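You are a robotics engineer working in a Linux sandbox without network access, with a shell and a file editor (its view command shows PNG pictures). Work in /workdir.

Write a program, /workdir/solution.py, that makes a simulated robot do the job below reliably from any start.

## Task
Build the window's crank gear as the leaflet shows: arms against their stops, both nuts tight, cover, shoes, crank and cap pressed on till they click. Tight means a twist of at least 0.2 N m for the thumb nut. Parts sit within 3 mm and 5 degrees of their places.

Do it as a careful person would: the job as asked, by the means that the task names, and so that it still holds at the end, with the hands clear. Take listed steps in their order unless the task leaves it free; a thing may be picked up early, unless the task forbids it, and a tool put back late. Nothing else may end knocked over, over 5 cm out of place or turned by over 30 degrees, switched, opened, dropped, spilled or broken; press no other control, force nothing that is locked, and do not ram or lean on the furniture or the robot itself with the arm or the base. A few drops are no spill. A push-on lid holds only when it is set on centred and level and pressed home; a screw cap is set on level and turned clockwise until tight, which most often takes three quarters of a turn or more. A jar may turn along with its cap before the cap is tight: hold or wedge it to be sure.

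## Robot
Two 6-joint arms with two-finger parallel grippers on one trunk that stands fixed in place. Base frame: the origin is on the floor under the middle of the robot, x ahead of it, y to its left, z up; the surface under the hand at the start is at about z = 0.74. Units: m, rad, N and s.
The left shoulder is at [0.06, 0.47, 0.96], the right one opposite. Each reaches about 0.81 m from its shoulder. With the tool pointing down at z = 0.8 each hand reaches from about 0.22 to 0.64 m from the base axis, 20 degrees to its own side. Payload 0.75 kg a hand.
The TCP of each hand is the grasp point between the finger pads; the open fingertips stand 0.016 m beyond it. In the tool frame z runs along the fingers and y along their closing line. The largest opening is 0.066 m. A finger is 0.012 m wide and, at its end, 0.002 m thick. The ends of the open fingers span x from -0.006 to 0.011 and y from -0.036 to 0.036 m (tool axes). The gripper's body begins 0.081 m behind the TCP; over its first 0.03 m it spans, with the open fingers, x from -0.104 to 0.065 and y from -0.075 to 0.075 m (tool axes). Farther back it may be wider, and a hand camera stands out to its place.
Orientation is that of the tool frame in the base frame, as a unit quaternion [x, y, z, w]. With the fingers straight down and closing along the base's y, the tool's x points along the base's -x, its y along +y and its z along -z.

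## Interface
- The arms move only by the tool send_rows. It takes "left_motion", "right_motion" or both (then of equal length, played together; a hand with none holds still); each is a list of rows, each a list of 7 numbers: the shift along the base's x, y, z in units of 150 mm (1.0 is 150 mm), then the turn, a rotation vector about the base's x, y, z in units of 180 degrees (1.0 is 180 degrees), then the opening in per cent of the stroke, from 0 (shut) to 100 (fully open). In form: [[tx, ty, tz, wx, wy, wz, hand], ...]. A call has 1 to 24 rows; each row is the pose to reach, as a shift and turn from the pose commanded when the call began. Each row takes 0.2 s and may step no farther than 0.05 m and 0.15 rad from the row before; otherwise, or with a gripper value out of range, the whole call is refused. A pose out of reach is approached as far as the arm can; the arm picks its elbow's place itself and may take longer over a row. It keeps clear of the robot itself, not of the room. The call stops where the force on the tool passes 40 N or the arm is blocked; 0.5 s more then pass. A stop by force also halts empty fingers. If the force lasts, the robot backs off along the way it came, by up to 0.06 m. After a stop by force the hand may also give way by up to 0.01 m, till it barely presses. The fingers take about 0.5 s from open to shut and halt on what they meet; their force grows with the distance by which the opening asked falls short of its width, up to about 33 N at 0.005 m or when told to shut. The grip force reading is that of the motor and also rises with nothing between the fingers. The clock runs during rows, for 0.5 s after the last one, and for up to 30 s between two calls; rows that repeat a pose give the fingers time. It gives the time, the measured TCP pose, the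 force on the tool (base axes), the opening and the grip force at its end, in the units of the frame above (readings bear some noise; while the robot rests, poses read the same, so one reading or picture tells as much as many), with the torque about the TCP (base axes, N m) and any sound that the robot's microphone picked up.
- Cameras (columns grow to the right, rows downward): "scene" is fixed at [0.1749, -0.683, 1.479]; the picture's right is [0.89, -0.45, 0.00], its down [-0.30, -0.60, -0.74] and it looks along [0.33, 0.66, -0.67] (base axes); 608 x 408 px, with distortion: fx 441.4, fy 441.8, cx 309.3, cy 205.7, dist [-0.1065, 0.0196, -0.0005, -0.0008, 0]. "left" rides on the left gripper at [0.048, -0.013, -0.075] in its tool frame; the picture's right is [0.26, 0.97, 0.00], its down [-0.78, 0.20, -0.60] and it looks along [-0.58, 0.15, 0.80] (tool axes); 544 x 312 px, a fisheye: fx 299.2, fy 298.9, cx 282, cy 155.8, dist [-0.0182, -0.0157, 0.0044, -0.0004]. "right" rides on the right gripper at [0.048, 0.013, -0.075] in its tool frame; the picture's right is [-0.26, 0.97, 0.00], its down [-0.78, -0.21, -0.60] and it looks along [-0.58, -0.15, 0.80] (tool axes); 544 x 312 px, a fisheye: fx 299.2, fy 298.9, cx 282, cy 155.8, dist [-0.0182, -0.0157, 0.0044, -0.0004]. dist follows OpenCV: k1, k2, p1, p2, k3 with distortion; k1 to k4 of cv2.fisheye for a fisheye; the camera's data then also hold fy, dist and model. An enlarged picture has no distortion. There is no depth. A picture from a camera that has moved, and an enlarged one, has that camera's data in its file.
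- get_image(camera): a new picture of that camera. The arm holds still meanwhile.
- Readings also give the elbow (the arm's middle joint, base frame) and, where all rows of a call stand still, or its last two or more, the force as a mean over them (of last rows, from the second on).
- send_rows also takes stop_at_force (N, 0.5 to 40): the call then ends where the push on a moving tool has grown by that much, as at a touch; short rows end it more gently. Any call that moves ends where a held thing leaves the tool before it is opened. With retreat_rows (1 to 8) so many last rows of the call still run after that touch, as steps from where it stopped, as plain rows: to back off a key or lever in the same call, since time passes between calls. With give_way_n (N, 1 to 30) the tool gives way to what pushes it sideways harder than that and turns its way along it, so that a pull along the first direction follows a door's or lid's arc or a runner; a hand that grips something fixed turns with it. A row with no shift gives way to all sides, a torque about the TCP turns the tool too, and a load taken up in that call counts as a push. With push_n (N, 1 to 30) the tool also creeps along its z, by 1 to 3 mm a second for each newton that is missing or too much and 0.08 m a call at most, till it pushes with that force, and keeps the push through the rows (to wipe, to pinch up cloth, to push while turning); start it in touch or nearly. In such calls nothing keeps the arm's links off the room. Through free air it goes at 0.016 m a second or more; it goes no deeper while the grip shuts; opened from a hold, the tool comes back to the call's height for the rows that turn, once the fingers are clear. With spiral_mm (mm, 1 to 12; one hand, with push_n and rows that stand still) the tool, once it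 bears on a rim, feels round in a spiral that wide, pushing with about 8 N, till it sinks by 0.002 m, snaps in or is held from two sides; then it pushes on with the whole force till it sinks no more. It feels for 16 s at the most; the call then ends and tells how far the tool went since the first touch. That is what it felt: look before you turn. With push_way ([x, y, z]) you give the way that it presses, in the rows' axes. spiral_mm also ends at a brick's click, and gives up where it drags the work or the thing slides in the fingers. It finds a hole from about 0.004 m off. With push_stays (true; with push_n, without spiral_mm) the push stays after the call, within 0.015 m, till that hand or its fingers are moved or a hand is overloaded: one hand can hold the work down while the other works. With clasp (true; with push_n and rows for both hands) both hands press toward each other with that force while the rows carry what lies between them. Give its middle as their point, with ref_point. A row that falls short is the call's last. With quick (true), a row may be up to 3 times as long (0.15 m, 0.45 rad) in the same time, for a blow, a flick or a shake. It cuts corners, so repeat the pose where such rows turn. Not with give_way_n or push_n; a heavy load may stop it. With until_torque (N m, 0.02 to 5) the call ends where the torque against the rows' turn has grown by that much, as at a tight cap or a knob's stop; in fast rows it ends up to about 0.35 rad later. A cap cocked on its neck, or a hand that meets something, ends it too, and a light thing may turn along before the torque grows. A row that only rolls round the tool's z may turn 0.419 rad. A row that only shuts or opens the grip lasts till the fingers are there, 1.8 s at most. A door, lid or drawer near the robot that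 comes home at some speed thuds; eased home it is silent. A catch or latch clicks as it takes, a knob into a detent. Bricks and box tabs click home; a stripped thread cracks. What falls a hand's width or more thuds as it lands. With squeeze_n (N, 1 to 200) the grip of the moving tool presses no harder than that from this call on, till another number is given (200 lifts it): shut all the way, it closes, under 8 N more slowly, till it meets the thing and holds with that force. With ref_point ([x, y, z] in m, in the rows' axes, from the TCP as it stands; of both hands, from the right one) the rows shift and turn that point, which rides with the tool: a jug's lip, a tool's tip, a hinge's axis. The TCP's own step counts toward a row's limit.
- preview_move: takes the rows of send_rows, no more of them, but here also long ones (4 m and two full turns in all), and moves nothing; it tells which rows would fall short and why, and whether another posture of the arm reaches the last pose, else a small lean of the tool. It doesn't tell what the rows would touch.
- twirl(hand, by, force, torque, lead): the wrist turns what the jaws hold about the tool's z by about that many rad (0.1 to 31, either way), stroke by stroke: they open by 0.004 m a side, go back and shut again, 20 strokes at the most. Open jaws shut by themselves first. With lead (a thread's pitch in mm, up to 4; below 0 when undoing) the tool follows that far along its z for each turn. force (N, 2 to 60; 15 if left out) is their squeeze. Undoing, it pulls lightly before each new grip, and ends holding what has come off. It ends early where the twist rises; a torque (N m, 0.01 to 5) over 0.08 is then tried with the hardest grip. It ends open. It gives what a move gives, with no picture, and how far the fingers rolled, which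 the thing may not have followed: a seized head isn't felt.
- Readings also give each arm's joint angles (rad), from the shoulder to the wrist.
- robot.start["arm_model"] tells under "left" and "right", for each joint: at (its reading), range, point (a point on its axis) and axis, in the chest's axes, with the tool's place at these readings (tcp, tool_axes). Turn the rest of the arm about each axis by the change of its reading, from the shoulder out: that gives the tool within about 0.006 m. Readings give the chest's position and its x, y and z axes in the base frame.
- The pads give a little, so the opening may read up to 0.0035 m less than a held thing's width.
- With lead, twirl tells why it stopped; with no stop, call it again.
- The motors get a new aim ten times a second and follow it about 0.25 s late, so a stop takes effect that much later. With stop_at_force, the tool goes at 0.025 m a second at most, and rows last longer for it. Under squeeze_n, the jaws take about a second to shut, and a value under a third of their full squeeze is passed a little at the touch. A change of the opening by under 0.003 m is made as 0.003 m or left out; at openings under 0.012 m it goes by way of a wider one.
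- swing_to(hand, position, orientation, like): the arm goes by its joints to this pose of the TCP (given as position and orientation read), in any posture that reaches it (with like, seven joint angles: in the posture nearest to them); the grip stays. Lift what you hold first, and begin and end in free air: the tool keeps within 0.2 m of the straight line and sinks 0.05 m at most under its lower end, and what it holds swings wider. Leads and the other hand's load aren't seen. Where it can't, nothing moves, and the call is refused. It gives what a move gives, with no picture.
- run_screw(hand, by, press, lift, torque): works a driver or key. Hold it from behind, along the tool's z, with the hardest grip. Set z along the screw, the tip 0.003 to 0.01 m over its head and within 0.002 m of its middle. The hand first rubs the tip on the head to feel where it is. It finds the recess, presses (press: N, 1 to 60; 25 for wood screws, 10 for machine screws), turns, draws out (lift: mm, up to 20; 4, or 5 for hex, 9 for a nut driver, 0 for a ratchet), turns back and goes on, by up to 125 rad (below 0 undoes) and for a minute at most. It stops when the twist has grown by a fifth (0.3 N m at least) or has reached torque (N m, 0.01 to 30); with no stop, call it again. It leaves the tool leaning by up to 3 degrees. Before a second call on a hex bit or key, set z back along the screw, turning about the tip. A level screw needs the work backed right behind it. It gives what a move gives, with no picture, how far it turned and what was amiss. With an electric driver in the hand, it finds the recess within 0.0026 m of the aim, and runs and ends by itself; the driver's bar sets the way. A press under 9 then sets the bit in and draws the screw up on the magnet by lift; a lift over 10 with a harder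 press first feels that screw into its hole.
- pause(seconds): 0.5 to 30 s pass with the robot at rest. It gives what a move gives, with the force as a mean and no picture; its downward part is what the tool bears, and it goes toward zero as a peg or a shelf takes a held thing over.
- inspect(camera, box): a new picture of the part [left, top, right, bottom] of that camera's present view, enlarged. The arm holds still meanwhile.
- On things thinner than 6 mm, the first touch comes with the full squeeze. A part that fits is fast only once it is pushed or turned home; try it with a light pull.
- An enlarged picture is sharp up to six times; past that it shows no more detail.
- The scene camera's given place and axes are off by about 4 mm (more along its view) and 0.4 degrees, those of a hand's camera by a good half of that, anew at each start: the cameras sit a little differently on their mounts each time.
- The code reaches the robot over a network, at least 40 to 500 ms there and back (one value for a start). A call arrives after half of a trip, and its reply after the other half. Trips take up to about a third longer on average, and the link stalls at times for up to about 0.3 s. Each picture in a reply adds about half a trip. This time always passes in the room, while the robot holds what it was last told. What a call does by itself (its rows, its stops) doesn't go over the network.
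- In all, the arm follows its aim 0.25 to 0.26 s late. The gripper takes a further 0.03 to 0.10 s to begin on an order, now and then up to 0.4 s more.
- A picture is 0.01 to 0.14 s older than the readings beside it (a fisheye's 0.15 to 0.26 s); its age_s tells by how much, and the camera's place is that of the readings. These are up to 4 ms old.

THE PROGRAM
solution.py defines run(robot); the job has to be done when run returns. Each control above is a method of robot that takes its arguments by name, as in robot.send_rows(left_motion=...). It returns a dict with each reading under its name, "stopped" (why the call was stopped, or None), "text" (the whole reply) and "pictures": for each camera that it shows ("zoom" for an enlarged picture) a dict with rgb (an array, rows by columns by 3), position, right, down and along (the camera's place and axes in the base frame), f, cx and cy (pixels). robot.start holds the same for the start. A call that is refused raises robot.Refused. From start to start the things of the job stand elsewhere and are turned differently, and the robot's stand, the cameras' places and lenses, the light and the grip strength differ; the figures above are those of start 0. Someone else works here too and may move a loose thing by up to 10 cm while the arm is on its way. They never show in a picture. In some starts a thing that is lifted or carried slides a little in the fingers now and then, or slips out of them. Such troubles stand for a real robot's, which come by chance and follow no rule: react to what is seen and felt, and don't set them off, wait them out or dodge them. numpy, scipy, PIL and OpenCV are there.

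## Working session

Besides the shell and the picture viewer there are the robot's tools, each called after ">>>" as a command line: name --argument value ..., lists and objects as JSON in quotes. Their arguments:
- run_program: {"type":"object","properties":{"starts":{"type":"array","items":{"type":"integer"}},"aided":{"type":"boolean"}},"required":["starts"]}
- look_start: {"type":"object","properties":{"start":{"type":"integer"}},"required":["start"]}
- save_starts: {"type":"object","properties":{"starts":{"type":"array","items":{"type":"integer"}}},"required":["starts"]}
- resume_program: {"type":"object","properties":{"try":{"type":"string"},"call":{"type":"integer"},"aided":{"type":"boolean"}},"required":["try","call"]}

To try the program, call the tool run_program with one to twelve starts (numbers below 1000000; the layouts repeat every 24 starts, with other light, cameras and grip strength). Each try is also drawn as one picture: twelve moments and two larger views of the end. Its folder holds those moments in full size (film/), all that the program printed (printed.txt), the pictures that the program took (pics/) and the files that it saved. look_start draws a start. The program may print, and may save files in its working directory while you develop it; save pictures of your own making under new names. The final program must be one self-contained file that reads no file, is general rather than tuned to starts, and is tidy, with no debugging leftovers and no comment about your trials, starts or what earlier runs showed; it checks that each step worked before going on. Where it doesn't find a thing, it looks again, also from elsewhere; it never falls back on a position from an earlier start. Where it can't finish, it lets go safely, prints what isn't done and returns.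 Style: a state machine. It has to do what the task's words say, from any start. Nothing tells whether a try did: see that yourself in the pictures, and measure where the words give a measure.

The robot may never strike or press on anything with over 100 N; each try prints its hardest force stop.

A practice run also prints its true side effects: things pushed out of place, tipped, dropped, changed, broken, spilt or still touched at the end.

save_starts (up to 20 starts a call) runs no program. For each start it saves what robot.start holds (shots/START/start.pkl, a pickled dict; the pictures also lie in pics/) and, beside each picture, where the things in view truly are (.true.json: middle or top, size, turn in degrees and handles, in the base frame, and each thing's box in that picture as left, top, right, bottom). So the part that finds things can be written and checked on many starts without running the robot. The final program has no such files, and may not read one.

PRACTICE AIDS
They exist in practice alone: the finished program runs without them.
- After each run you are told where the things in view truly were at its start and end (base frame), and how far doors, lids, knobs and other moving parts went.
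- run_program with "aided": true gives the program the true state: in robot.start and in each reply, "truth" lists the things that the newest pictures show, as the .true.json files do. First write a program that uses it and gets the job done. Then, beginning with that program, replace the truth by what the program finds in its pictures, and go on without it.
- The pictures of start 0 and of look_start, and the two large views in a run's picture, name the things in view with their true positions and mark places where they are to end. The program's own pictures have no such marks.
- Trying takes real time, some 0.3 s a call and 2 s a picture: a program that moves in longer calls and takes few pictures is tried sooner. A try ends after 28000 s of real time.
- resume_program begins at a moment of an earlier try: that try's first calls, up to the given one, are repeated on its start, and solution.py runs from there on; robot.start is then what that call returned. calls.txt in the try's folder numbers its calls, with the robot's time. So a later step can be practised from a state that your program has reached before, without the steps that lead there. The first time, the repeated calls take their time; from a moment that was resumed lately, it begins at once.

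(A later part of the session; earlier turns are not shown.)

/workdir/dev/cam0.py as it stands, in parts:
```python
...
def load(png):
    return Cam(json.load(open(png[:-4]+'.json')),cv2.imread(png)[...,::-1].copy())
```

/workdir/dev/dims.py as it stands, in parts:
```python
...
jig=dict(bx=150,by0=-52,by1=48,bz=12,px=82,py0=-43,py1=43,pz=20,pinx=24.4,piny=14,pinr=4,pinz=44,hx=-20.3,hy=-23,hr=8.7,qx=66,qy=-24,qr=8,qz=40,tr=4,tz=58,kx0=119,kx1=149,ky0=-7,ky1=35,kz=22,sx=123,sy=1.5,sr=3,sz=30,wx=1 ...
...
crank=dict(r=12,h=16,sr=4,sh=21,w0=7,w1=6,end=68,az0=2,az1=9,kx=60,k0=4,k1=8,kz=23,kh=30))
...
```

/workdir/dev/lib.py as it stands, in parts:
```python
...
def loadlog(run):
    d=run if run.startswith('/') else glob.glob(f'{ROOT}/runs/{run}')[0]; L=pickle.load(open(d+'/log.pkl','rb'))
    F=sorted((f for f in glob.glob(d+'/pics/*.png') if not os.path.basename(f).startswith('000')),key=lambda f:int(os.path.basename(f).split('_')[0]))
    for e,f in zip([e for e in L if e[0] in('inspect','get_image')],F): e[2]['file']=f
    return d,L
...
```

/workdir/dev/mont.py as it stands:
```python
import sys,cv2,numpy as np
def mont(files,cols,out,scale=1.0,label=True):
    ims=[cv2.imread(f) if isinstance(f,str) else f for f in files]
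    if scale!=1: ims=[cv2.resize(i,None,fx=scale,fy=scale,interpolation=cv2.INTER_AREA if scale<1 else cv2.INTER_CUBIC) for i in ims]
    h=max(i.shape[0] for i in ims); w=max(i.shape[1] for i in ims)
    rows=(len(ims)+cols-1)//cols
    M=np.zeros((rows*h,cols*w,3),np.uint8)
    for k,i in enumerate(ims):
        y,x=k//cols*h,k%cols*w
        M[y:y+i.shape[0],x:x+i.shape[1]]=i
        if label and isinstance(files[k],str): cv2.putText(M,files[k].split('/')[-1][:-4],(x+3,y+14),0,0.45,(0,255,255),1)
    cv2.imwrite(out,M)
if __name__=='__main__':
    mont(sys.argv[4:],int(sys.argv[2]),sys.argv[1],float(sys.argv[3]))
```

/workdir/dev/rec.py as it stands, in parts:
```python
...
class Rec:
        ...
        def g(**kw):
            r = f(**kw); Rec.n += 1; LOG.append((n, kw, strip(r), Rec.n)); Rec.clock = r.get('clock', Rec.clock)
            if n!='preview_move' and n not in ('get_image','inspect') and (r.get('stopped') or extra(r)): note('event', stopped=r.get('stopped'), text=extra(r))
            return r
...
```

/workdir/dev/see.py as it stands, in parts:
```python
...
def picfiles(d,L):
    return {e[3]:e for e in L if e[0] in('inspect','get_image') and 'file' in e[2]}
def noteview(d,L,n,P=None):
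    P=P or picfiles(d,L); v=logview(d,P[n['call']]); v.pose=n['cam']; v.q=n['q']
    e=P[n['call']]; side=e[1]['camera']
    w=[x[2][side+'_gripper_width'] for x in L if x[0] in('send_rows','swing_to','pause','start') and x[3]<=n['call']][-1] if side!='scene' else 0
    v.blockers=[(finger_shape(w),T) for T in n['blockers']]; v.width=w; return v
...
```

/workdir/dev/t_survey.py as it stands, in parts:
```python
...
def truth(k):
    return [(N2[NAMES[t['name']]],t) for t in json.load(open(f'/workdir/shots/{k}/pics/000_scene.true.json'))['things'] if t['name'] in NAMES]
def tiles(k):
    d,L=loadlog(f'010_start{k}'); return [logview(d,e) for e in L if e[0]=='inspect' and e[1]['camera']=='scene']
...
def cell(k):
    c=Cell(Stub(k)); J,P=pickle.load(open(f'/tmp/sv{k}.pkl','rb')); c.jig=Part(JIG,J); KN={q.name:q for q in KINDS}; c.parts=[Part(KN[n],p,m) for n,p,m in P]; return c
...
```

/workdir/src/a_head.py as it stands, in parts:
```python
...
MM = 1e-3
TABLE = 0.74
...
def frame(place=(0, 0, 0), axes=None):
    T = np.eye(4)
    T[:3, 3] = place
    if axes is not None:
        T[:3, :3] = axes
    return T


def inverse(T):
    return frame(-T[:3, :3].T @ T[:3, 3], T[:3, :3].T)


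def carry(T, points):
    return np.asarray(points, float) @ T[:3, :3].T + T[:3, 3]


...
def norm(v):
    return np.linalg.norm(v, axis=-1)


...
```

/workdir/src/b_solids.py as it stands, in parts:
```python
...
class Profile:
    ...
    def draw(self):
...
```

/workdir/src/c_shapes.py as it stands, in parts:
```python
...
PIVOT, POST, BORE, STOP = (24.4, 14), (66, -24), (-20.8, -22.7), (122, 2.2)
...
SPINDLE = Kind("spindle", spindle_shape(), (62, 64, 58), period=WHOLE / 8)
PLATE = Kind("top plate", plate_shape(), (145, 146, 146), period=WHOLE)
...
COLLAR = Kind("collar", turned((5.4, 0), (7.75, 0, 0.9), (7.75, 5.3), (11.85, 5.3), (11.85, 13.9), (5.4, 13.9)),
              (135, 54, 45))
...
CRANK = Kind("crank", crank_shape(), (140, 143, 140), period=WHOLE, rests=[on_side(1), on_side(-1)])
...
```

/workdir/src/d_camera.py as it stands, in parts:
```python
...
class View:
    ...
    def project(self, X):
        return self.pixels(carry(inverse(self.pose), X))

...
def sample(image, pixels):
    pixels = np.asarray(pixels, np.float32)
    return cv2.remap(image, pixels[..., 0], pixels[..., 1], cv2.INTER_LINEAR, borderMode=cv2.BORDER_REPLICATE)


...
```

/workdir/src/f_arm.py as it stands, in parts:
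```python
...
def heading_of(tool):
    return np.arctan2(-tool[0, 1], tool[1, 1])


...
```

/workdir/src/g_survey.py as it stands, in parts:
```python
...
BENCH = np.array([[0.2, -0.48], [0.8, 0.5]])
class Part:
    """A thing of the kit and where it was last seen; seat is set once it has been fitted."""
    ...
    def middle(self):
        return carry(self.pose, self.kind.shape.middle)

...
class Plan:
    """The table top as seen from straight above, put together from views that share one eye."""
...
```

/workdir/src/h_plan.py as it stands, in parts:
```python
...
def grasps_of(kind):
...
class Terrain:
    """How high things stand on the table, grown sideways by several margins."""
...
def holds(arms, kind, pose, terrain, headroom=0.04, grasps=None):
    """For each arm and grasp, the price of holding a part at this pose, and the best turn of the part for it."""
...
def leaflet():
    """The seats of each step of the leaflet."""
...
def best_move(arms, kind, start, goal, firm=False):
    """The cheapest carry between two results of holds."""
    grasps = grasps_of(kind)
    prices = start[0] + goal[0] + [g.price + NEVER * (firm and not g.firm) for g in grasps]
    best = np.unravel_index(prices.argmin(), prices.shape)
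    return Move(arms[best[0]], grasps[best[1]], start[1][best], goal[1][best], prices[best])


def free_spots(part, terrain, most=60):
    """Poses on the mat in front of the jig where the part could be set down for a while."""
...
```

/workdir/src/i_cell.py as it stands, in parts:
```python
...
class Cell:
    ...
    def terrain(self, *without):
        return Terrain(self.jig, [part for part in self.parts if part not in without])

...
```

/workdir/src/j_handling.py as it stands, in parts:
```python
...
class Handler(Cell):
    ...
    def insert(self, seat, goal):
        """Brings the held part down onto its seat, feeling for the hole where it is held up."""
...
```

View /tmp/m.png

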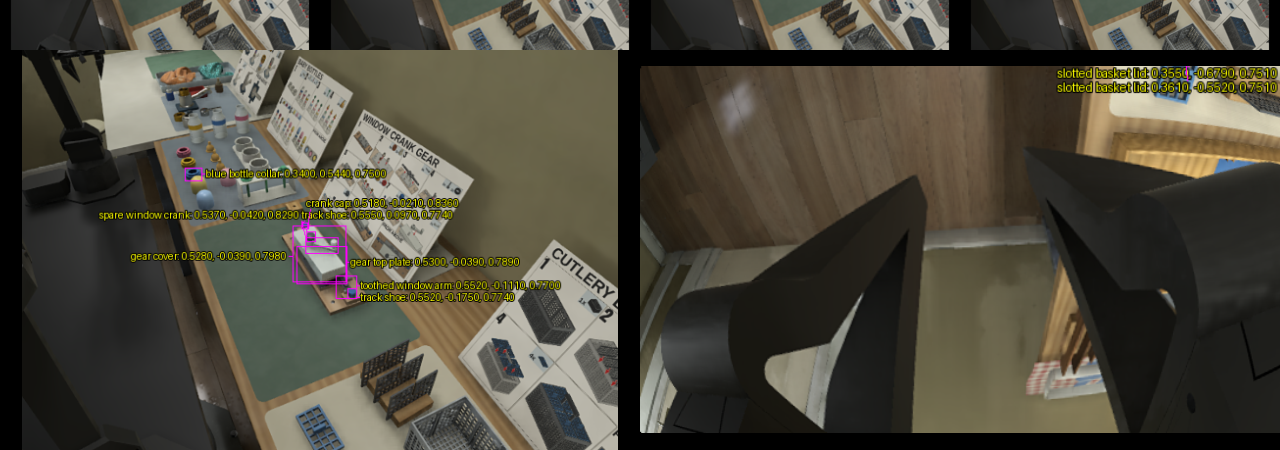

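```bash
cd /workdir/dev && python see.py 020_start6 885:study 885:sight 892:study 892:guide 901:study 911:study s=3 w=520 h=420 c=3 raw=0 2>&1 | tail -3; cat > a_tmp.py <<'E'
from see import *
d,L=loadlog('020_start6'); P=picfiles(d,L); ims=[]
for call in (885,892,901):
    N={e[2]:e[1] for e in L if e[0]=='note' and e[1].get('call')==call}
    v=noteview(d,L,N['study'],P); jig=N['sight']['items'][0][1]; col=N['study']['items'][0][1]
    plate=jig@frame([0,0,.0412])
    print((inverse(jig)@col)[:3,3]*1e3-np.r_[BORE,41])
    for it in ([],[(COLLAR.shape,col),(PLATE.shape,plate),(SPINDLE.shape,N['guide']['items'][0][1])]):
        ims.append(draw(v,it,4,(col[:3,3],620,480)))
cv2.imwrite('/tmp/m.png',np.vstack([np.hstack(ims[i:i+2]) for i in (0,2,4)]))
E
python a_tmp.py
```

```text
[ 2.28 -0.17  5.03]
[3.38 2.66 5.1 ]
[3.5  4.4  5.01]
```

View /tmp/m.png

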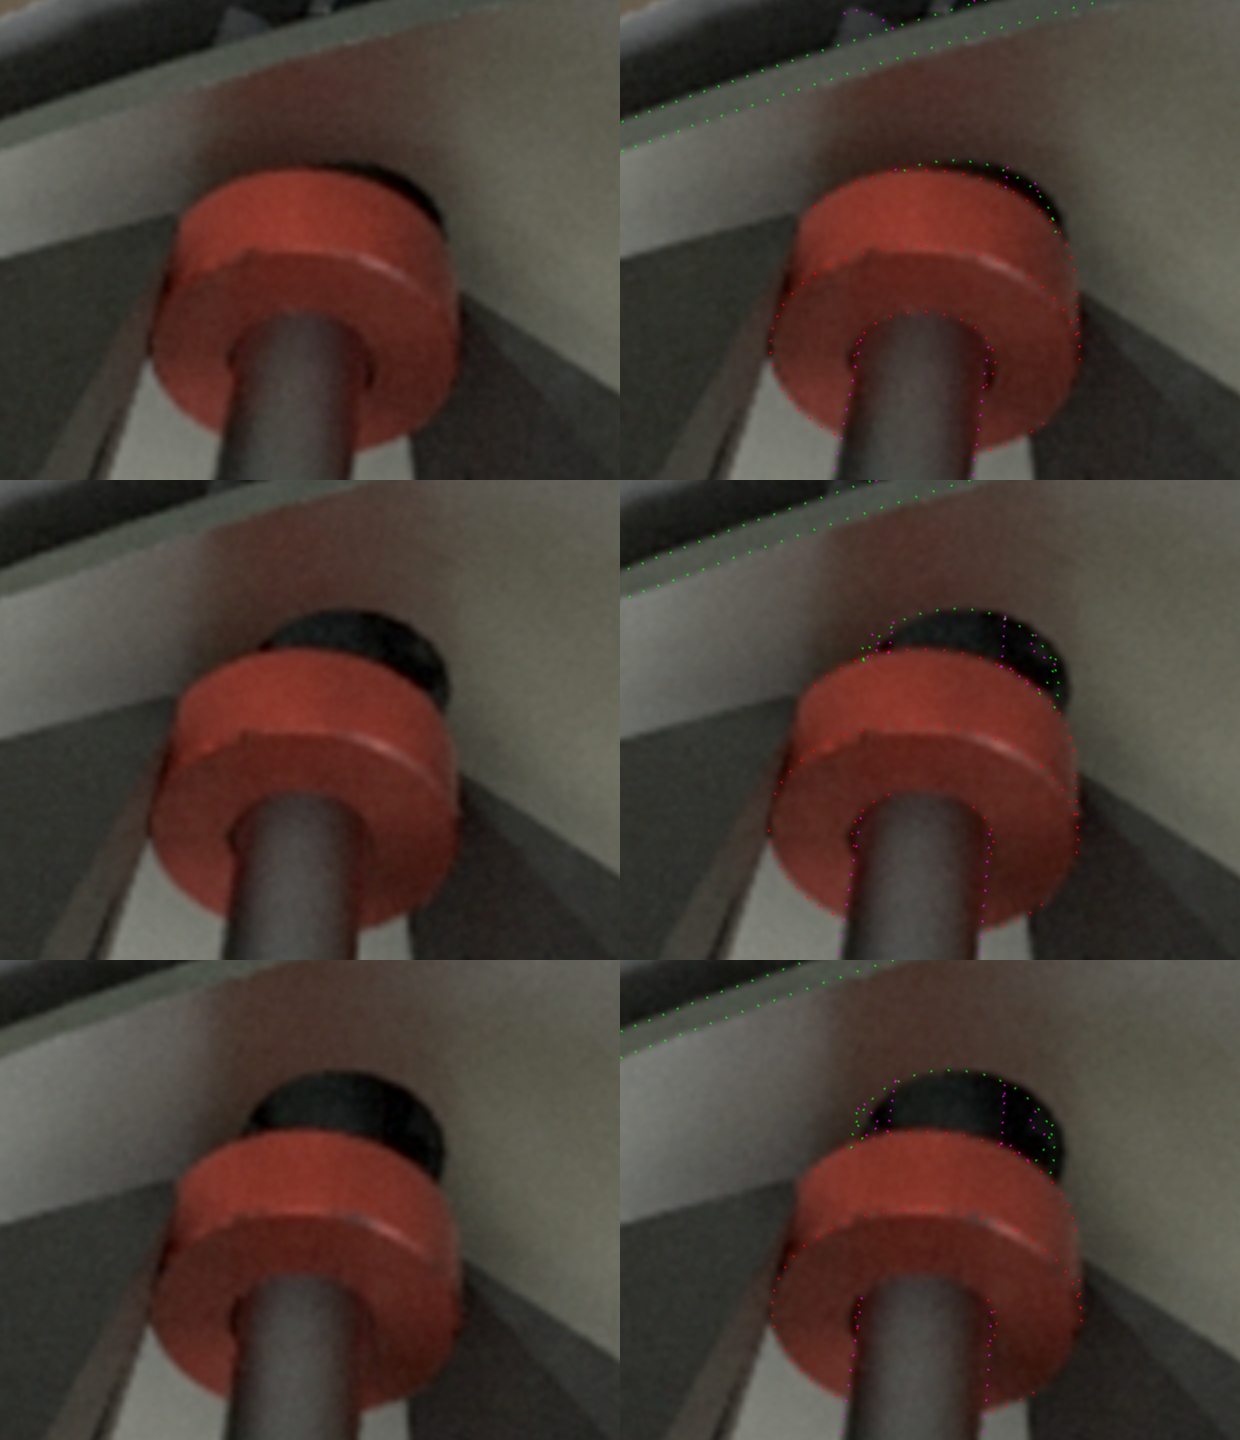

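```bash
cd /workdir/dev && cat > a_tmp.py <<'E'
from lib import *
for d in sorted(glob.glob('/workdir/runs/01[6-9]_*')+glob.glob('/workdir/runs/020_*')):
    if not os.path.exists(d+'/log.pkl'): continue
    L=pickle.load(open(d+'/log.pkl','rb')); kind=None; t0=None; n=0; out=[]
    for i,e in enumerate(L):
        if e[0]=='note':
            if e[2]=='=====': kind=e[1]['kind']; side=e[1]['moves'][0][0]
            if e[2]=='closed': t0=last['clock']; p0=np.array(last[side+'_position']) if kind else None; n+=1
            if e[2]=='study' and e[1].get('SLID') is not None and kind: out.append(f"  slid {kind} call {e[3]} dt {last['clock']-t0:.0f} {np.round(e[1]['SLID']*1e3)}")
        elif e[0]=='send_rows':
            last=e[2]
            if 'left the tool' in str(last.get('stopped')) and kind and last['clock']-t0<60:
                out.append(f"  OUT {kind} call {e[3]} dt {last['clock']-t0:.1f} moved {np.round((np.array(last[side+'_position'])-p0)*1e3)} w {last[side+'_gripper_width']} {last['stopped'][:20]}")
    print(d[14:],n,'grasps'); print('\n'.join(out[:8]))
E
python a_tmp.py | grep .
```

```text
016_start0 11 grasps
016_start4 8 grasps
017_start4 0 grasps
018_start0 1 grasps
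018_start4 5 grasps
  OUT toothed arm call 175 dt 7.1 moved [110. 126.  62.] w 0.0 stopped in row 1 (ri
  slid toothed arm call 225 dt 21 [-0. -1.  1. 47. 37. -4.]
  slid toothed arm call 305 dt 148 [ 0.  0. -1. 87.  3. 17.]
019_start0 14 grasps
  slid toothed arm call 198 dt 9 [ 0. -0. -3. 19. 19. -2.]
  slid top plate call 366 dt 2 [ -0.  -0.  -2. -47.  16.  -7.]
  slid thumb nut call 460 dt 94 [-0. -0.  3. -6. 14. -0.]
  slid thumb nut call 540 dt 262 [  0.  -2.  -3.  -5. -19.   0.]
  slid thumb nut call 560 dt 305 [ -0.   2.   2.  -3. -11.  -0.]
  slid thumb nut call 600 dt 389 [-0. -0. -1.  3. 16.  0.]
  slid thumb nut call 620 dt 431 [-0.  1.  2. 13.  9. -0.]
  slid thumb nut call 749 dt 52 [ 0.  0.  1.  6. 12.  0.]
019_start2 16 grasps
  slid thumb nut call 474 dt 51 [ -0.   0.   3. -17.  -6.  -0.]
  slid thumb nut call 534 dt 178 [ 0. -4. -3. -8. -0. -0.]
  slid thumb nut call 554 dt 219 [-0.  3.  2. -5. -3. -0.]
  slid thumb nut call 574 dt 261 [ -0.   1.   1.  17. -14.   0.]
  slid thumb nut call 634 dt 387 [  0.  -2.  -2. -13.  20.  -0.]
  slid thumb nut call 654 dt 429 [ -0.   2.   3.   3. -23.  -0.]
  slid thumb nut call 694 dt 513 [-0. -1. -2.  1. 21.  0.]
  slid thumb nut call 734 dt 597 [ 0. -1. -1. -2. 11. -0.]
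019_start8 8 grasps
020_start0 13 grasps
  slid bearing call 53 dt 21 [   7.   -2.   -4.  -44. -114.    3.]
  OUT thumb nut call 458 dt 4.7 moved [ 48. -63.  97.] w 0.0 stopped in row 5 (ri
020_start2 21 grasps
  OUT toothed arm call 195 dt 2.3 moved [ 0.  2. 24.] w 0.0 stopped in row 7 (ri
  slid cap call 1358 dt 45 [  -0.    0.   -0.   81. -156.   -1.]
020_start6 14 grasps
  slid collar call 911 dt 74 [-2.  2.  0. 75. 79.  1.]
  slid collar call 921 dt 90 [ -2.   2.   1. 135. 156.  -4.]
  slid collar call 946 dt 131 [ -3.   2.   2. 135. 206.  -3.]
020_start8 13 grasps
  slid bearing call 74 dt 33 [   1.    0.    1. -284.  259.   -8.]
```

```bash
cd /workdir && awk '$1>=460 && $1<=640' runs/020_start8/notes.txt | grep -v 'sight\|tighten' | cut -c1-150 | head -60; ls runs/004_start0/pics/*.png | head -20; cat dev/t_route.py
```

```text
460 704s peck spot=[0.0 0.0] was=[-1.9 0.1 -0.8] now=[-1.5 -0.3 -3.5] force=[-4.1 4.2 3.3]
460 704s down planned=9.5m off=[0.0 0.0 8.5 5.4 1.5 -3.7] force=[-4.1 4.2 3.3]
461 705s down planned=6.0m off=[0.1 0.1 8.4 4.8 0.8 -3.5] force=[-1.3 2.2 8.0]
462 706s down planned=2.5m off=[0.3 0.2 8.3 3.9 -0.2 -3.2] force=[-3.7 6.5 11.5]
463 706s study score=0.79 twist=[-0.2 -0.0 -0.2 15.8 11.7 -0.0] lscore=0.77 width=[22.8]
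463 @fasten
463 706s range lo=-1.62 hi=-0.12 lean=35.00
466 712s regrip miss=[-0.3 0.8 -0.3]
468 717s turn height=7.5m off=[-0.5 0.0 0.9] tq=[-50.0 -280.0 120.0] width=[22.8]
471 724s regrip miss=[0.2 1.3 -0.0]
473 729s turn height=7.2m off=[-0.5 -0.7 1.2] tq=[-80.0 -190.0 110.0] width=[22.8]
476 736s regrip miss=[0.5 1.1 0.1]
478 741s turn height=6.9m off=[-0.4 -0.9 1.0] tq=[-140.0 -240.0 120.0] width=[22.8]
482 748s height score=0.76 twist=[-0.1 0.2 -0.1 -1.2 12.2 0.0] height=6.6m
482 748s regrip miss=[0.5 1.0 0.1]
484 753s turn height=6.6m off=[-0.2 -0.8 1.2] tq=[-100.0 -210.0 140.0] width=[22.8]
487 760s regrip miss=[0.0 0.8 -0.1]
489 765s turn height=6.3m off=[-0.4 -0.7 1.2] tq=[-130.0 -190.0 140.0] width=[23.1]
492 772s regrip miss=[-0.2 1.3 0.7]
494 777s turn height=6.0m off=[-0.4 0.1 1.5] tq=[-90.0 -200.0 130.0] width=[22.8]
497 784s regrip miss=[-0.5 1.0 -0.2]
499 789s turn height=5.7m off=[-0.3 0.7 0.7] tq=[130.0 -60.0 140.0] width=[22.8]
503 796s height score=0.73 twist=[-0.1 0.2 -0.0 0.5 10.2 0.0] height=5.3m
503 796s regrip miss=[0.0 2.1 0.1]
505 802s turn height=5.3m off=[-0.4 0.3 0.8] tq=[-120.0 -200.0 110.0] width=[22.8]
508 808s regrip miss=[-0.2 2.0 0.5]
510 813s turn height=5.0m off=[-0.2 0.0 1.6] tq=[-60.0 -170.0 70.0] width=[23.1]
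513 820s regrip miss=[-0.6 0.7 0.9]
515 826s turn height=4.7m off=[-0.1 0.2 1.5] tq=[-90.0 -210.0 110.0] width=[22.8]
518 833s regrip miss=[0.4 1.4 0.1]
520 838s turn height=4.4m off=[-0.6 -0.6 1.2] tq=[-50.0 -130.0 130.0] width=[22.8]
524 844s height score=0.74 twist=[-0.1 0.2 -0.1 0.8 9.1 -0.0] height=4.0m
524 844s regrip miss=[-0.1 0.7 -0.2]
526 850s turn height=4.0m off=[-0.3 0.1 0.6] tq=[150.0 -40.0 110.0] width=[22.8]
529 856s regrip miss=[0.2 2.2 0.3]
531 861s turn height=3.7m off=[-0.5 0.0 1.5] tq=[0.0 -270.0 90.0] width=[22.8]
534 869s regrip miss=[-0.4 2.1 -0.7]
536 874s turn height=3.4m off=[-0.2 0.6 0.3] tq=[0.0 -340.0 120.0] width=[22.8]
539 881s regrip miss=[-0.1 1.5 -0.5]
541 886s turn height=3.1m off=[-0.5 -0.0 0.5] tq=[-90.0 -240.0 140.0] width=[23.1]
545 893s height score=0.75 twist=[-0.1 0.3 -0.2 0.5 10.5 -0.0] height=2.7m
545 893s regrip miss=[0.4 1.7 0.4]
547 898s turn height=2.7m off=[-0.1 -0.3 1.6] tq=[-140.0 -220.0 90.0] width=[22.8]
550 906s regrip miss=[0.0 1.7 -0.4]
552 911s turn height=2.4m off=[-0.1 0.1 0.4] tq=[-170.0 -230.0 150.0] width=[22.8]
555 917s regrip miss=[0.7 1.2 0.1]
557 922s turn height=2.1m off=[-0.3 -0.4 1.1] tq=[-150.0 -220.0 140.0] width=[22.8]
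560 929s regrip miss=[0.1 2.5 -0.5]
566 941s turn height=1.8m off=[-0.1 -1.0 -1.2] tq=[150.0 -40.0 130.0] width=[22.8]
570 948s height score=0.76 twist=[-0.1 0.3 -0.1 -0.4 11.5 0.0] height=1.4m
570 948s regrip miss=[-0.2 1.6 0.3]
572 953s turn height=1.4m off=[-0.1 0.3 1.1] tq=[-210.0 -150.0 130.0] width=[22.8]
576 960s height score=0.75 twist=[-0.1 0.2 -0.0 -1.5 11.0 -0.0] height=1.1m
576 960s regrip miss=[0.2 2.0 0.2]
578 965s turn height=1.1m off=[-0.3 0.0 0.4] tq=[-80.0 -150.0 120.0] width=[22.8]
582 972s height score=0.76 twist=[-0.1 0.4 0.0 -1.1 10.2 -0.0] height=0.8m
582 972s regrip miss=[-0.2 1.8 -0.1]
584 977s turn height=0.8m off=[0.2 0.9 0.9] tq=[30.0 -300.0 140.0] width=[22.8]
585 980s slow heading=-1.63 tq=[-210.0 -170.0 40.0]
589 987s height score=0.75 twist=[-0.1 0.3 -0.0 0.6 10.0 0.0] height=0.4m
runs/004_start0/pics/000_left.png
runs/004_start0/pics/000_right.png
runs/004_start0/pics/000_scene.png
runs/004_start0/pics/003_zoom.png
runs/004_start0/pics/004_zoom.png
runs/004_start0/pics/005_zoom.png
runs/004_start0/pics/006_zoom.png
runs/004_start0/pics/008_zoom.png
runs/004_start0/pics/009_zoom.png
runs/004_start0/pics/011_right.png
runs/004_start0/pics/012_zoom.png
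runs/004_start0/pics/013_zoom.png
runs/004_start0/pics/014_zoom.png
runs/004_start0/pics/017_right.png
runs/004_start0/pics/018_zoom.png
runs/004_start0/pics/019_zoom.png
runs/004_start0/pics/020_zoom.png
from t_survey import *
def order(c,step):
    best=None
    for seat in step:
        if seat.part is None:
            for p in c.parts:
                if p.kind is seat.kind and p.seat is None:
                    m,pr=route(c.arms,p,seat,c.terrain(p))
                    if best is None or pr<best[0]: best=(pr,seat,p,m)
            return best
for k in map(int,sys.argv[1:]):
    c=cell(k); t0=time.time(); s=''
    for step in leaflet():
        for seat in step:
            b=order(c,[seat])
            if b is None: s+=f' {seat.kind.name[-4:]}:none'; continue
            pr,seat,p,m=b; seat.part=p; p.seat=seat; p.pose=c.jig.pose@seat.pose
            s+=f' {p.kind.name[-4:]}:'+'>'.join(f'{x.arm.side[0]}{x.price:.0f}' for x in m)
    print(k,c.jig.pose[:2,3].round(2),f'{time.time()-t0:.0f}s',s)
```

```bash
cd /workdir && awk '$1>=589 && $1<=760' runs/020_start8/notes.txt | grep -v 'sight' | awk '/tighten/{split($0,a,"tq=\\["); split(a[2],b," "); printf "%s ", b[3]; next} {print substr($0,1,130)}' | head -50; python - <<'E'
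import sys; sys.path.insert(0,'dev')
from mont import mont
import glob
F=sorted(glob.glob('runs/004_start0/pics/*zoom.png')); print(len(F))
E
python dev/mont.py /tmp/m.png 3 0.8 runs/004_start0/pics/012_zoom.png runs/004_start0/pics/013_zoom.png runs/004_start0/pics/014_zoom.png runs/004_start0/pics/018_zoom.png runs/004_start0/pics/019_zoom.png runs/004_start0/pics/020_zoom.png
```

```text
589 987s height score=0.75 twist=[-0.1 0.3 -0.0 0.6 10.0 0.0] height=0.4m
589 987s regrip miss=[-0.1 2.3 -0.3]
593 1003s slow heading=-1.62 tq=[100.0 -30.0 140.0]
597 1010s height score=0.77 twist=[-0.1 0.4 -0.0 -0.9 12.4 -0.0] height=0.1m
597 1010s regrip miss=[-0.7 0.9 0.5]
601 1025s slow heading=-1.62 tq=[-110.0 -230.0 140.0]
605 1032s height score=0.74 twist=[-0.1 0.3 -0.0 -0.1 8.7 -0.0] height=-0.2m
605 1032s regrip miss=[-0.6 1.6 -0.3]
607 1042s event stopped=stopped in row 20 (left hand): the torque grew by the amount asked; the commanded pose is now the measured
608 1043s slow heading=-0.66 tq=[-100.0 -60.0 -90.0]
270.0] 160.0] 280.0] 320.0] 250.0] 300.0] 300.0] 410.0] 450.0] 250.0] 320.0] 320.0] 270.0] 270.0] 240.0] 330.0] 270.0] 250.0] 330.0] 330.0] 250.0] 250.0] 270.0] 130.0] 270.0] 210.0] 230.0] 180.0] 160.0] 110.0] 639 1089s event stopped=stopped in row 8 (left hand): the torque grew by the amount asked; the commanded pose is now the measured 
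640 1090s slow heading=-1.60 tq=[-290.0 0.0 0.0]
644 1096s height score=0.79 twist=[-0.0 0.3 0.2 -1.7 10.4 -0.0] height=-0.3m
644 1096s regrip miss=[-0.2 0.4 0.3]
647 1106s event stopped=stopped in row 4 (left hand): the torque grew by the amount asked; the commanded pose is now the measured 
648 1107s slow heading=-0.89 tq=[-90.0 -270.0 160.0]
370.0] 290.0] 260.0] 350.0] 320.0] 360.0] 420.0] 290.0] 410.0] 300.0] 360.0] 280.0] 320.0] 300.0] 280.0] 260.0] 340.0] 250.0] 230.0] 170.0] 170.0] 150.0] 160.0] 150.0] 150.0] 120.0] 60.0] 80.0] 60.0] 220.0] 682 1157s height score=0.74 twist=[-0.1 0.2 0.4 -1.7 6.4 -0.0] height=-0.2m
682 1157s regrip miss=[-0.1 1.5 -1.8]
685 1166s event stopped=stopped in row 4 (left hand): the torque grew by the amount asked; the commanded pose is now the measured 
686 1166s slow heading=-0.89 tq=[-180.0 -110.0 -10.0]
390.0] 390.0] 430.0] 470.0] 400.0] 310.0] 410.0] 370.0] 320.0] 410.0] 370.0] 400.0] 380.0] 360.0] 280.0] 270.0] 200.0] 270.0] 290.0] 290.0] 220.0] 170.0] 170.0] 180.0] 150.0] 150.0] 160.0] 60.0] 40.0] 20.0] 720 1216s height score=0.73 twist=[-0.1 0.2 0.2 -0.3 11.3 -0.0] height=-0.3m
720 1216s regrip miss=[-0.1 1.3 -0.6]
723 1226s event stopped=stopped in row 9 (left hand): the torque grew by the amount asked; the commanded pose is now the measured 
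724 1227s slow heading=-0.95 tq=[-100.0 -270.0 120.0]
420.0] 450.0] 380.0] 470.0] 380.0] 420.0] 300.0] 400.0] 190.0] 320.0] 460.0] 420.0] 340.0] 310.0] 330.0] 340.0] 260.0] 280.0] 240.0] 220.0] 150.0] 230.0] 130.0] 190.0] 90.0] 100.0] 90.0] 80.0] 60.0] 120.0] 758 1276s height score=0.78 twist=[-0.1 0.1 0.3 -0.1 10.2 -0.0] height=-0.2m
758 1276s regrip miss=[0.2 1.4 -0.2]
760 1280s event stopped=stopped in row 6 (left hand): the torque grew by the amount asked; the commanded pose is now the measured 
12
```

View /tmp/m.png

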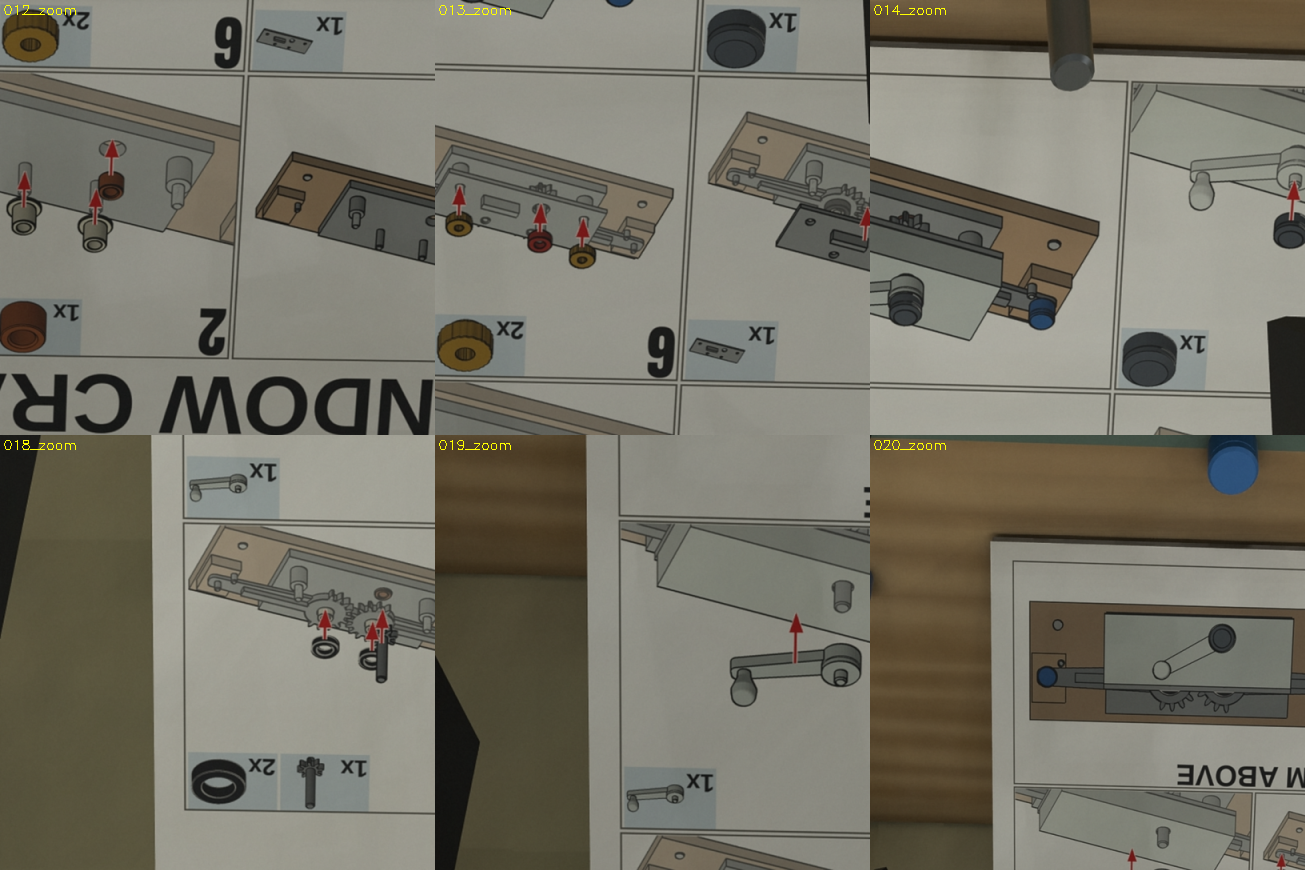

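```bash
cd /workdir/dev && cat t_survey.py; ls /tmp/sv*.pkl; (python t_route.py 0 1 2 3 4 5 & python t_route.py 6 7 8 9 10; wait) 2>&1 | sort -n
```

```text
from lib import *
from dims import NAMES
N2={'bushing':BUSHING,'arm':LEVER,'ring':RING,'bearing':BEARING,'spindle':SPINDLE,'plate':PLATE,'collar':COLLAR,'shoe':SHOE,'nut':NUT,'cover':COVER,'crank':CRANK}
def truth(k):
    return [(N2[NAMES[t['name']]],t) for t in json.load(open(f'/workdir/shots/{k}/pics/000_scene.true.json'))['things'] if t['name'] in NAMES]
def tiles(k):
    d,L=loadlog(f'010_start{k}'); return [logview(d,e) for e in L if e[0]=='inspect' and e[1]['camera']=='scene']
class Stub:
    def __init__(s,k): s.start=pickle.load(open(f'/workdir/shots/{k}/start.pkl','rb'))
    def get_image(s,camera):
        p=dict(s.e[2]['pictures'][camera]); p['rgb']=cv2.imread(s.e[2]['file'])[...,::-1]; return dict(pictures={camera:p})
def cell(k):
    c=Cell(Stub(k)); J,P=pickle.load(open(f'/tmp/sv{k}.pkl','rb')); c.jig=Part(JIG,J); KN={q.name:q for q in KINDS}; c.parts=[Part(KN[n],p,m) for n,p,m in P]; return c
if __name__=='__main__':
  for k in map(int,sys.argv[1:]):
    t0=time.time(); plan=Plan(tiles(k),BENCH); T=truth(k); c=Cell(Stub(k)); c.find_jig(plan); c.find_parts(plan); s=''
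    for p in c.parts:
        d=min([norm(p.middle[:2]-t['centre'][:2]) for q,t in T if q is p.kind]+[9]); s+=f' {p.kind.name[-5:]}:{p.merit:.2f}'+('' if d<.02 else f'X{(p.middle-c.jig.pose[:3,3])[:2].round(2)}')
    print(k,len(c.parts),f'{time.time()-t0:.0f}s',s); pickle.dump((c.jig.pose,[(p.kind.name,p.pose,p.merit) for p in c.parts]),open(f'/tmp/sv{k}.pkl','wb'))
/tmp/sv0.pkl
/tmp/sv1.pkl
/tmp/sv10.pkl
/tmp/sv2.pkl
/tmp/sv3.pkl
/tmp/sv4.pkl
/tmp/sv5.pkl
/tmp/sv6.pkl
/tmp/sv7.pkl
/tmp/sv8.pkl
/tmp/sv9.pkl
0 [ 0.53 -0.03] 8s  ring:l2 hing:r1 hing:l2  arm:r1  arm:r2>l3 ring:r1 ring:l2 ndle:l3 late:r1  nut:r0  nut:l2 llar:l2 shoe:r1 shoe:r9>l1 over:r2 rank:l6 cap:l1
1 [0.53 0.07] 6s  ring:l0 hing:l2 hing:l1  arm:l4  arm:l1 ring:r4 ring:r0>l1 ndle:l0 late:l3  nut:r1  nut:l0 llar:l2 shoe:r1 shoe:l4 over:l1 rank:l1000 cap:l0
2 [ 0.54 -0.04] 12s  ring:r1 hing:r1 hing:l3  arm:r1  arm:r1>l4 ring:r1 ring:r10 ndle:l1 late:r1  nut:r0  nut:l1 llar:l2 shoe:r1 shoe:r9>l1 over:r2 rank:l7>l5 cap:r2
3 [ 0.54 -0.03] 6s  ring:r1 hing:r1 hing:l2  arm:r2  arm:r1>l3 ring:r1 ring:none ndle:l1 late:r3  nut:r0  nut:l1 llar:l1 shoe:r1 shoe:r2>l1 over:r2 rank:l4>l5>l2 cap:none
4 [ 0.54 -0.09] 7s  ring:r0 hing:r1 hing:r1  arm:r1  arm:r5 ring:r2 ring:r6 ndle:l2 late:r2  nut:r0  nut:r2 llar:r0 shoe:r1 shoe:r10 over:r1 rank:r3 cap:r1
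5 [0.59 0.07] 10s  ring:l0 hing:l2 hing:l2  arm:r1000  arm:r0>l3 ring:l2 ring:r1>l1 ndle:l4 late:l7  nut:l1  nut:l0 llar:l1 shoe:r2 shoe:r2>l1 over:l3 rank:l10>l1 cap:l1
6 [0.49 0.01] 12s  ring:r0 hing:r2 hing:l2  arm:r1  arm:r2>l0 ring:r1 ring:r17 ndle:l0 late:l1>r1  nut:r0  nut:l0 llar:l1 shoe:r1 shoe:r0>l0 over:l1 rank:l4>l1 cap:l1
7 [0.53 0.06] 13s  ring:l0 hing:l1 hing:l2  arm:l5  arm:r1>l0 ring:r3 ring:l1001 ndle:l0 late:l3  nut:r1  nut:l0 llar:l0 shoe:r1 shoe:r8>l1 over:l1 rank:l1000 cap:l1
8 [0.53 0.06] 7s  ring:r2 hing:l1 hing:l2  arm:r5  arm:r0>l1 ring:r3 ring:r5 ndle:l0 late:l4  nut:r1  nut:l0 llar:l0 shoe:r1 shoe:r3>l1 over:l1 rank:l1000 cap:l0
9 [0.55 0.06] 8s  ring:r4 hing:l2 hing:l4  arm:r6  arm:none ring:l3 ring:r0>l1 ndle:l0 late:l4  nut:l2  nut:l0 llar:l1 shoe:r1 shoe:r2>l0 over:l2 rank:l1000 cap:l0
10 [ 0.53 -0.03] 5s  ring:r1 hing:r1 hing:r3  arm:r1  arm:r1>l4 ring:r1 ring:r3 ndle:r0 late:r1  nut:r0  nut:l1 llar:l1 shoe:r1 shoe:r4>l1 over:r2 rank:l6 cap:r1
```

```bash
cd /workdir/dev && cat > topview.py <<'E'
from t_survey import *
def top(c,extra=(),S=650,label=''):
    im=np.full((int(.62*S),int(.98*S),3),235,np.uint8)
    def px(X): return np.c_[(.5-X[:,1])*S,(.82-X[:,0])*S].astype(int).clip(0,np.array(im.shape[1::-1])-1)
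    for a in c.arms:
        for r in (.596,.7): cv2.circle(im,tuple(map(int,[(.5-a.shoulder[1,3])*S,(.82-a.shoulder[0,3])*S])),int(r*S),(200,200,160),1)
    u=px(carry(c.jig.pose,Terrain.STAND.cloud)); im[u[:,1],u[:,0]]=(120,160,200)
    for p in (c.jig,*c.parts,*extra):
        X=carry(p.pose,p.kind.shape.cloud); X=X[np.argsort(X[:,2])]; u=px(X); im[u[:,1],u[:,0]]=(p.kind.colour[::-1]*(0.6+(X[:,2:]-TABLE)*14)).clip(0,255)
    cv2.putText(im,label,(5,20),0,.7,(0,0,255),2); return im
if __name__=='__main__':
    ims=[top(cell(int(k)),label=k) for k in sys.argv[1:]]
    if len(ims)%2: ims.append(ims[0]*0)
    cv2.imwrite('/tmp/m.png',np.vstack([np.hstack(ims[i:i+2]) for i in range(0,len(ims),2)]))
E
python topview.py 1 3 5 7 8 9
```

```text
(no output)
```

View /tmp/m.png

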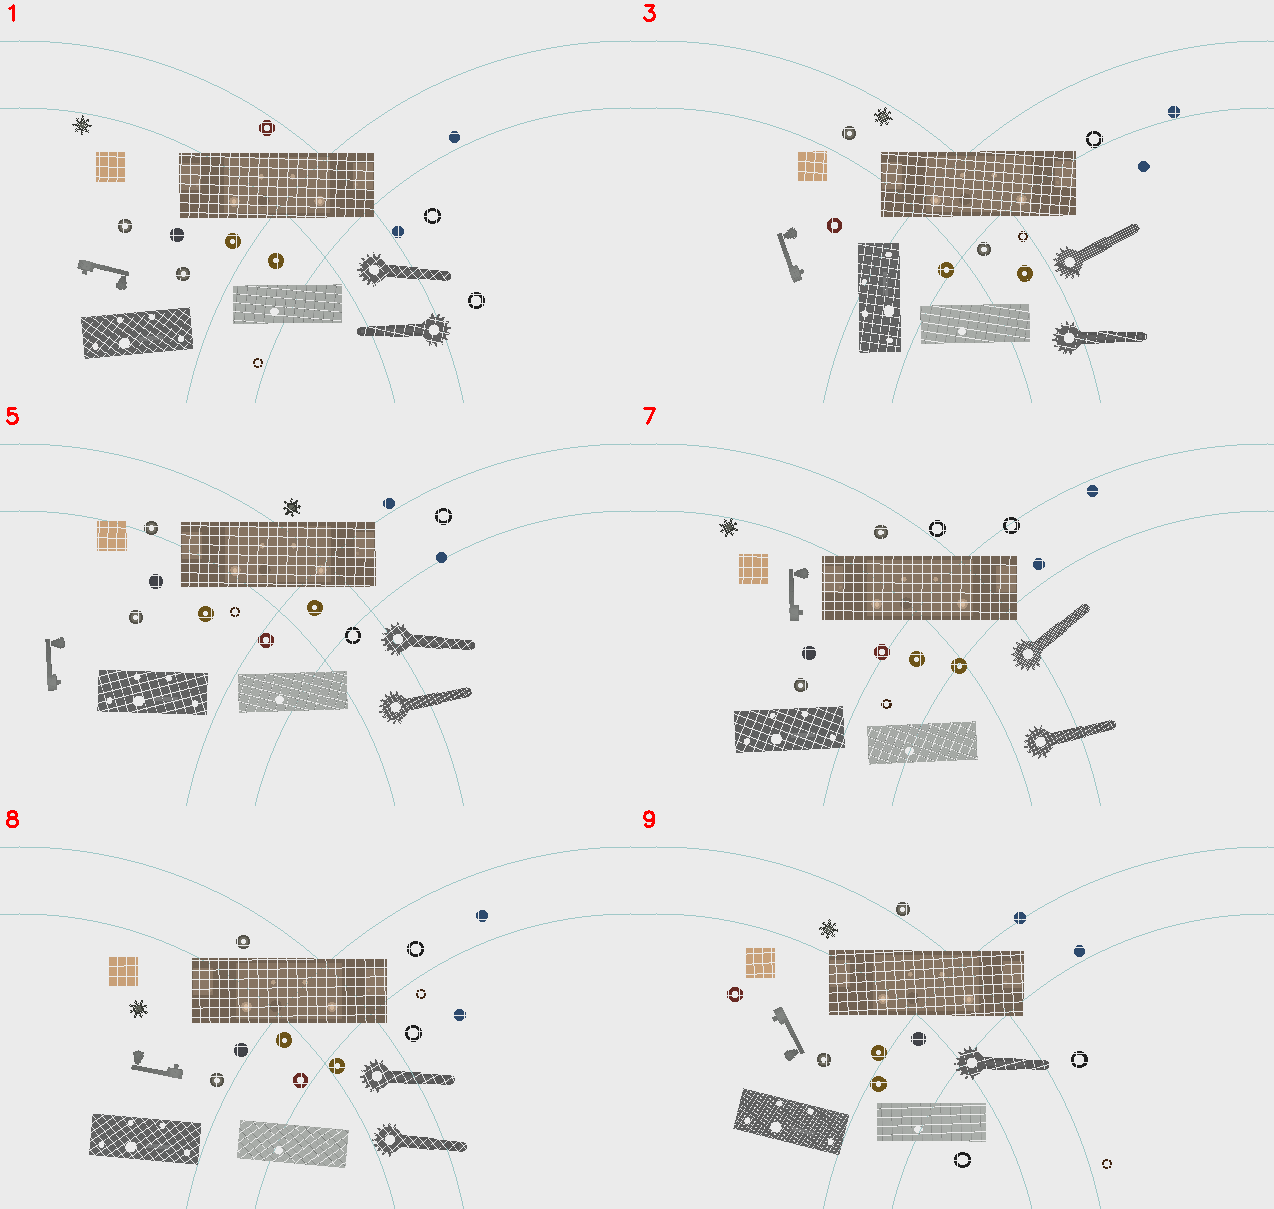

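```bash
cd /workdir/dev && cat > a_tmp.py <<'E'
from t_survey import *
for k in (1,7,8,9,5):
    c=cell(k); seats=[s for st in leaflet() for s in st]; crank=[p for p in c.parts if p.kind is CRANK][0]
    c.parts=[Part(s.kind,c.jig.pose@s.pose) for s in seats[:-2]]; T=c.terrain()
    G=grasps_of(CRANK)
    st=holds(c.arms,CRANK,crank.pose,T); go=holds(c.arms,CRANK,c.jig.pose@seats[-2].pose,T,.037)
    print(k,len(G),'start',st[0].min(1),(st[0]<50).sum(1),'goal',go[0].min(1),(go[0]<50).sum(1))
    S=[holds(c.arms,CRANK,p,T) for p in free_spots(crank,T)]
    print('  ',sorted(round(float(best_move(c.arms,CRANK,st,s).price)) for s in S)[:5],sorted(round(float(best_move(c.arms,CRANK,s,go,True).price)) for s in S)[:5])
print([(round(float(np.degrees(np.arccos(-g.pose[2,2])))),round(float(np.degrees(heading_of(g.pose))))) for g in G if not g.firm])
E
python a_tmp.py
```

```text
1 142 start [1000. 1000.] [0 0] goal [0.3 0.4] [49  8]
   [1000, 1000, 1000, 1000, 1000] [0, 0, 0, 0, 0]
7 142 start [1000. 1000.] [0 0] goal [0.3  0.25] [44  9]
   [1000, 1000, 1000, 1000, 1000] [0, 0, 0, 0, 0]
8 142 start [1000. 1000.] [0 0] goal [0.3  0.22] [41 11]
   [1000, 1000, 1000, 1000, 1000] [0, 0, 0, 0, 0]
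9 142 start [   4.02 1000.  ] [1 0] goal [0.3  0.25] [42  9]
   [1000, 1000, 1000, 1000, 1000] [0, 0, 0, 1, 1]
5 142 start [   7.49 1000.  ] [3 0] goal [0.31 1.41] [34  5]
   [10, 10, 10, 10, 10] [1, 1, 1, 1, 1]
[(60, 90), (52, 90), (45, 90), (38, 90), (30, 90), (23, 90), (15, 90), (8, 90), (0, 90), (8, 90), (15, 90), (23, 90), (30, 90), (38, 90), (45, 90), (52, 90), (60, 90), (60, -90), (52, -90), (45, -90), (38, -90), (30, -90), (23, -90), (15, -90), (8, -90), (0, -90), (8, -90), (15, -90), (23, -90), (30, -90), (38, -90), (45, -90), (52, -90), (60, -90)]
```

```bash
cd /workdir/dev && cat > a_tmp.py <<'E'
from t_survey import *
for k in range(11):
    c=cell(k); seats=[s for st in leaflet() for s in st]; s=''
    for p in c.parts:
        loc=carry(inverse(c.jig.pose),p.middle)
        if loc[1]>.04 and abs(loc[0])<.25:
            n=max(i for i,x in enumerate(seats) if x.kind is p.kind)
            now=holds(c.arms,p.kind,p.pose,c.terrain(p))[0]
            later=holds(c.arms,p.kind,p.pose,Terrain(c.jig,[Part(x.kind,c.jig.pose@x.pose) for x in seats[:n]]))[0]
            g=grasps_of(p.kind)[np.unravel_index(now.argmin(),now.shape)[1]]
            s+=f' | {p.kind.name[-5:]} {(loc[:2]*1e3).round()} now {now.min():.1f} L{np.degrees(np.arccos(-g.pose[2,2])):.0f} later {later.min():.1f}'
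    print(k,c.jig.pose[:2,3].round(2),s)
E
python a_tmp.py
```

```text
0 [ 0.53 -0.03]  | indle [-63.  93.] now 0.8 L45 later 0.8 | shing [-222.   88.] now 0.0 L24 later 0.0 | shoe [126. 105.] now 0.0 L30 later 0.0
1 [0.53 0.07]  | ollar [-15.  89.] now 0.1 L35 later 0.9
2 [ 0.54 -0.04]  | shoe [168.  66.] now 0.0 L17 later 0.0 | shoe [235. 162.] now 8.6 L35 later 8.6
3 [ 0.54 -0.03]  | indle [-146.  105.] now 0.2 L35 later 0.2 |  ring [179.  68.] now 0.0 L17 later 0.0 | shing [-198.   80.] now 0.0 L24 later 0.0
4 [ 0.54 -0.09]  |  ring [189. 138.] now 4.7 L30 later 4.7
5 [0.59 0.07]  | indle [21. 73.] now 1.5 L45 later 1.5 | shing [-195.   42.] now 0.0 L17 later 0.0 | shoe [171.  78.] now 0.9 L40 later 0.9
6 [0.49 0.01]  | shoe [182.  96.] now 0.0 L24 later 0.0 | aring [104.  92.] now 0.0 L30 later 0.0
7 [0.53 0.06]  |  ring [27. 92.] now 2.0 L45 later 1000.0 |  ring [141.  97.] now 0.5 L40 later 0.5 | shing [-60.  87.] now 0.0 L30 later 0.0
8 [0.53 0.06]  | shing [-70.  76.] now 0.0 L30 later 0.0 |  ring [194.  65.] now 0.0 L24 later 0.0
9 [0.55 0.06]  | indle [-151.   82.] now 0.0 L24 later 0.0 | shing [-37. 114.] now 1.8 L45 later 1.8 | shoe [144. 102.] now 0.6 L40 later 0.6 | shoe [236.  51.] now 0.0 L24 later 0.0
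10 [ 0.53 -0.03]  |  ring [193.  56.] now 0.0 L17 later 0.0 | shing [101.  89.] now 0.0 L30 later 0.0 | shoe [243. 132.] now 3.5 L30 later 3.5
```

```bash
cd /workdir/dev && cat > a_tmp.py <<'E'
from t_survey import *
ims=[]
for k in (3,9):
    c=cell(k); T=truth(k)
    for q,t in T:
        d=min([norm(p.middle[:2]-t['centre'][:2]) for p in c.parts if q is p.kind]+[9])
        if d>.02: print(k,q.name,t['centre'])
    V=tiles(k); P=Plan(V,BENCH)
    x, y = (np.arange(a, b, MM) for a, b in BENCH.T)
    ground = np.stack([*np.meshgrid(x, y), np.full((len(y), len(x)), TABLE)], -1)
    image, inside = np.zeros(ground.shape, np.float32), np.zeros(ground.shape[:2])
    for view in V:
        pixels = view.project(ground); depth = np.minimum(pixels, view.size - 1 - pixels).min(-1); better = depth > inside
        image[better], inside[better] = sample(view.tones, pixels)[better], depth[better]
    ims.append((255*(image.transpose(1,0,2)[::-1,::-1,::-1]/255)**.7).astype(np.uint8))
cv2.imwrite('/tmp/m.png',np.vstack(ims))
E
python a_tmp.py
```

```text
3 spacer ring [0.602, -0.337, 0.744]
9 toothed arm [0.328, -0.171, 0.746]
```

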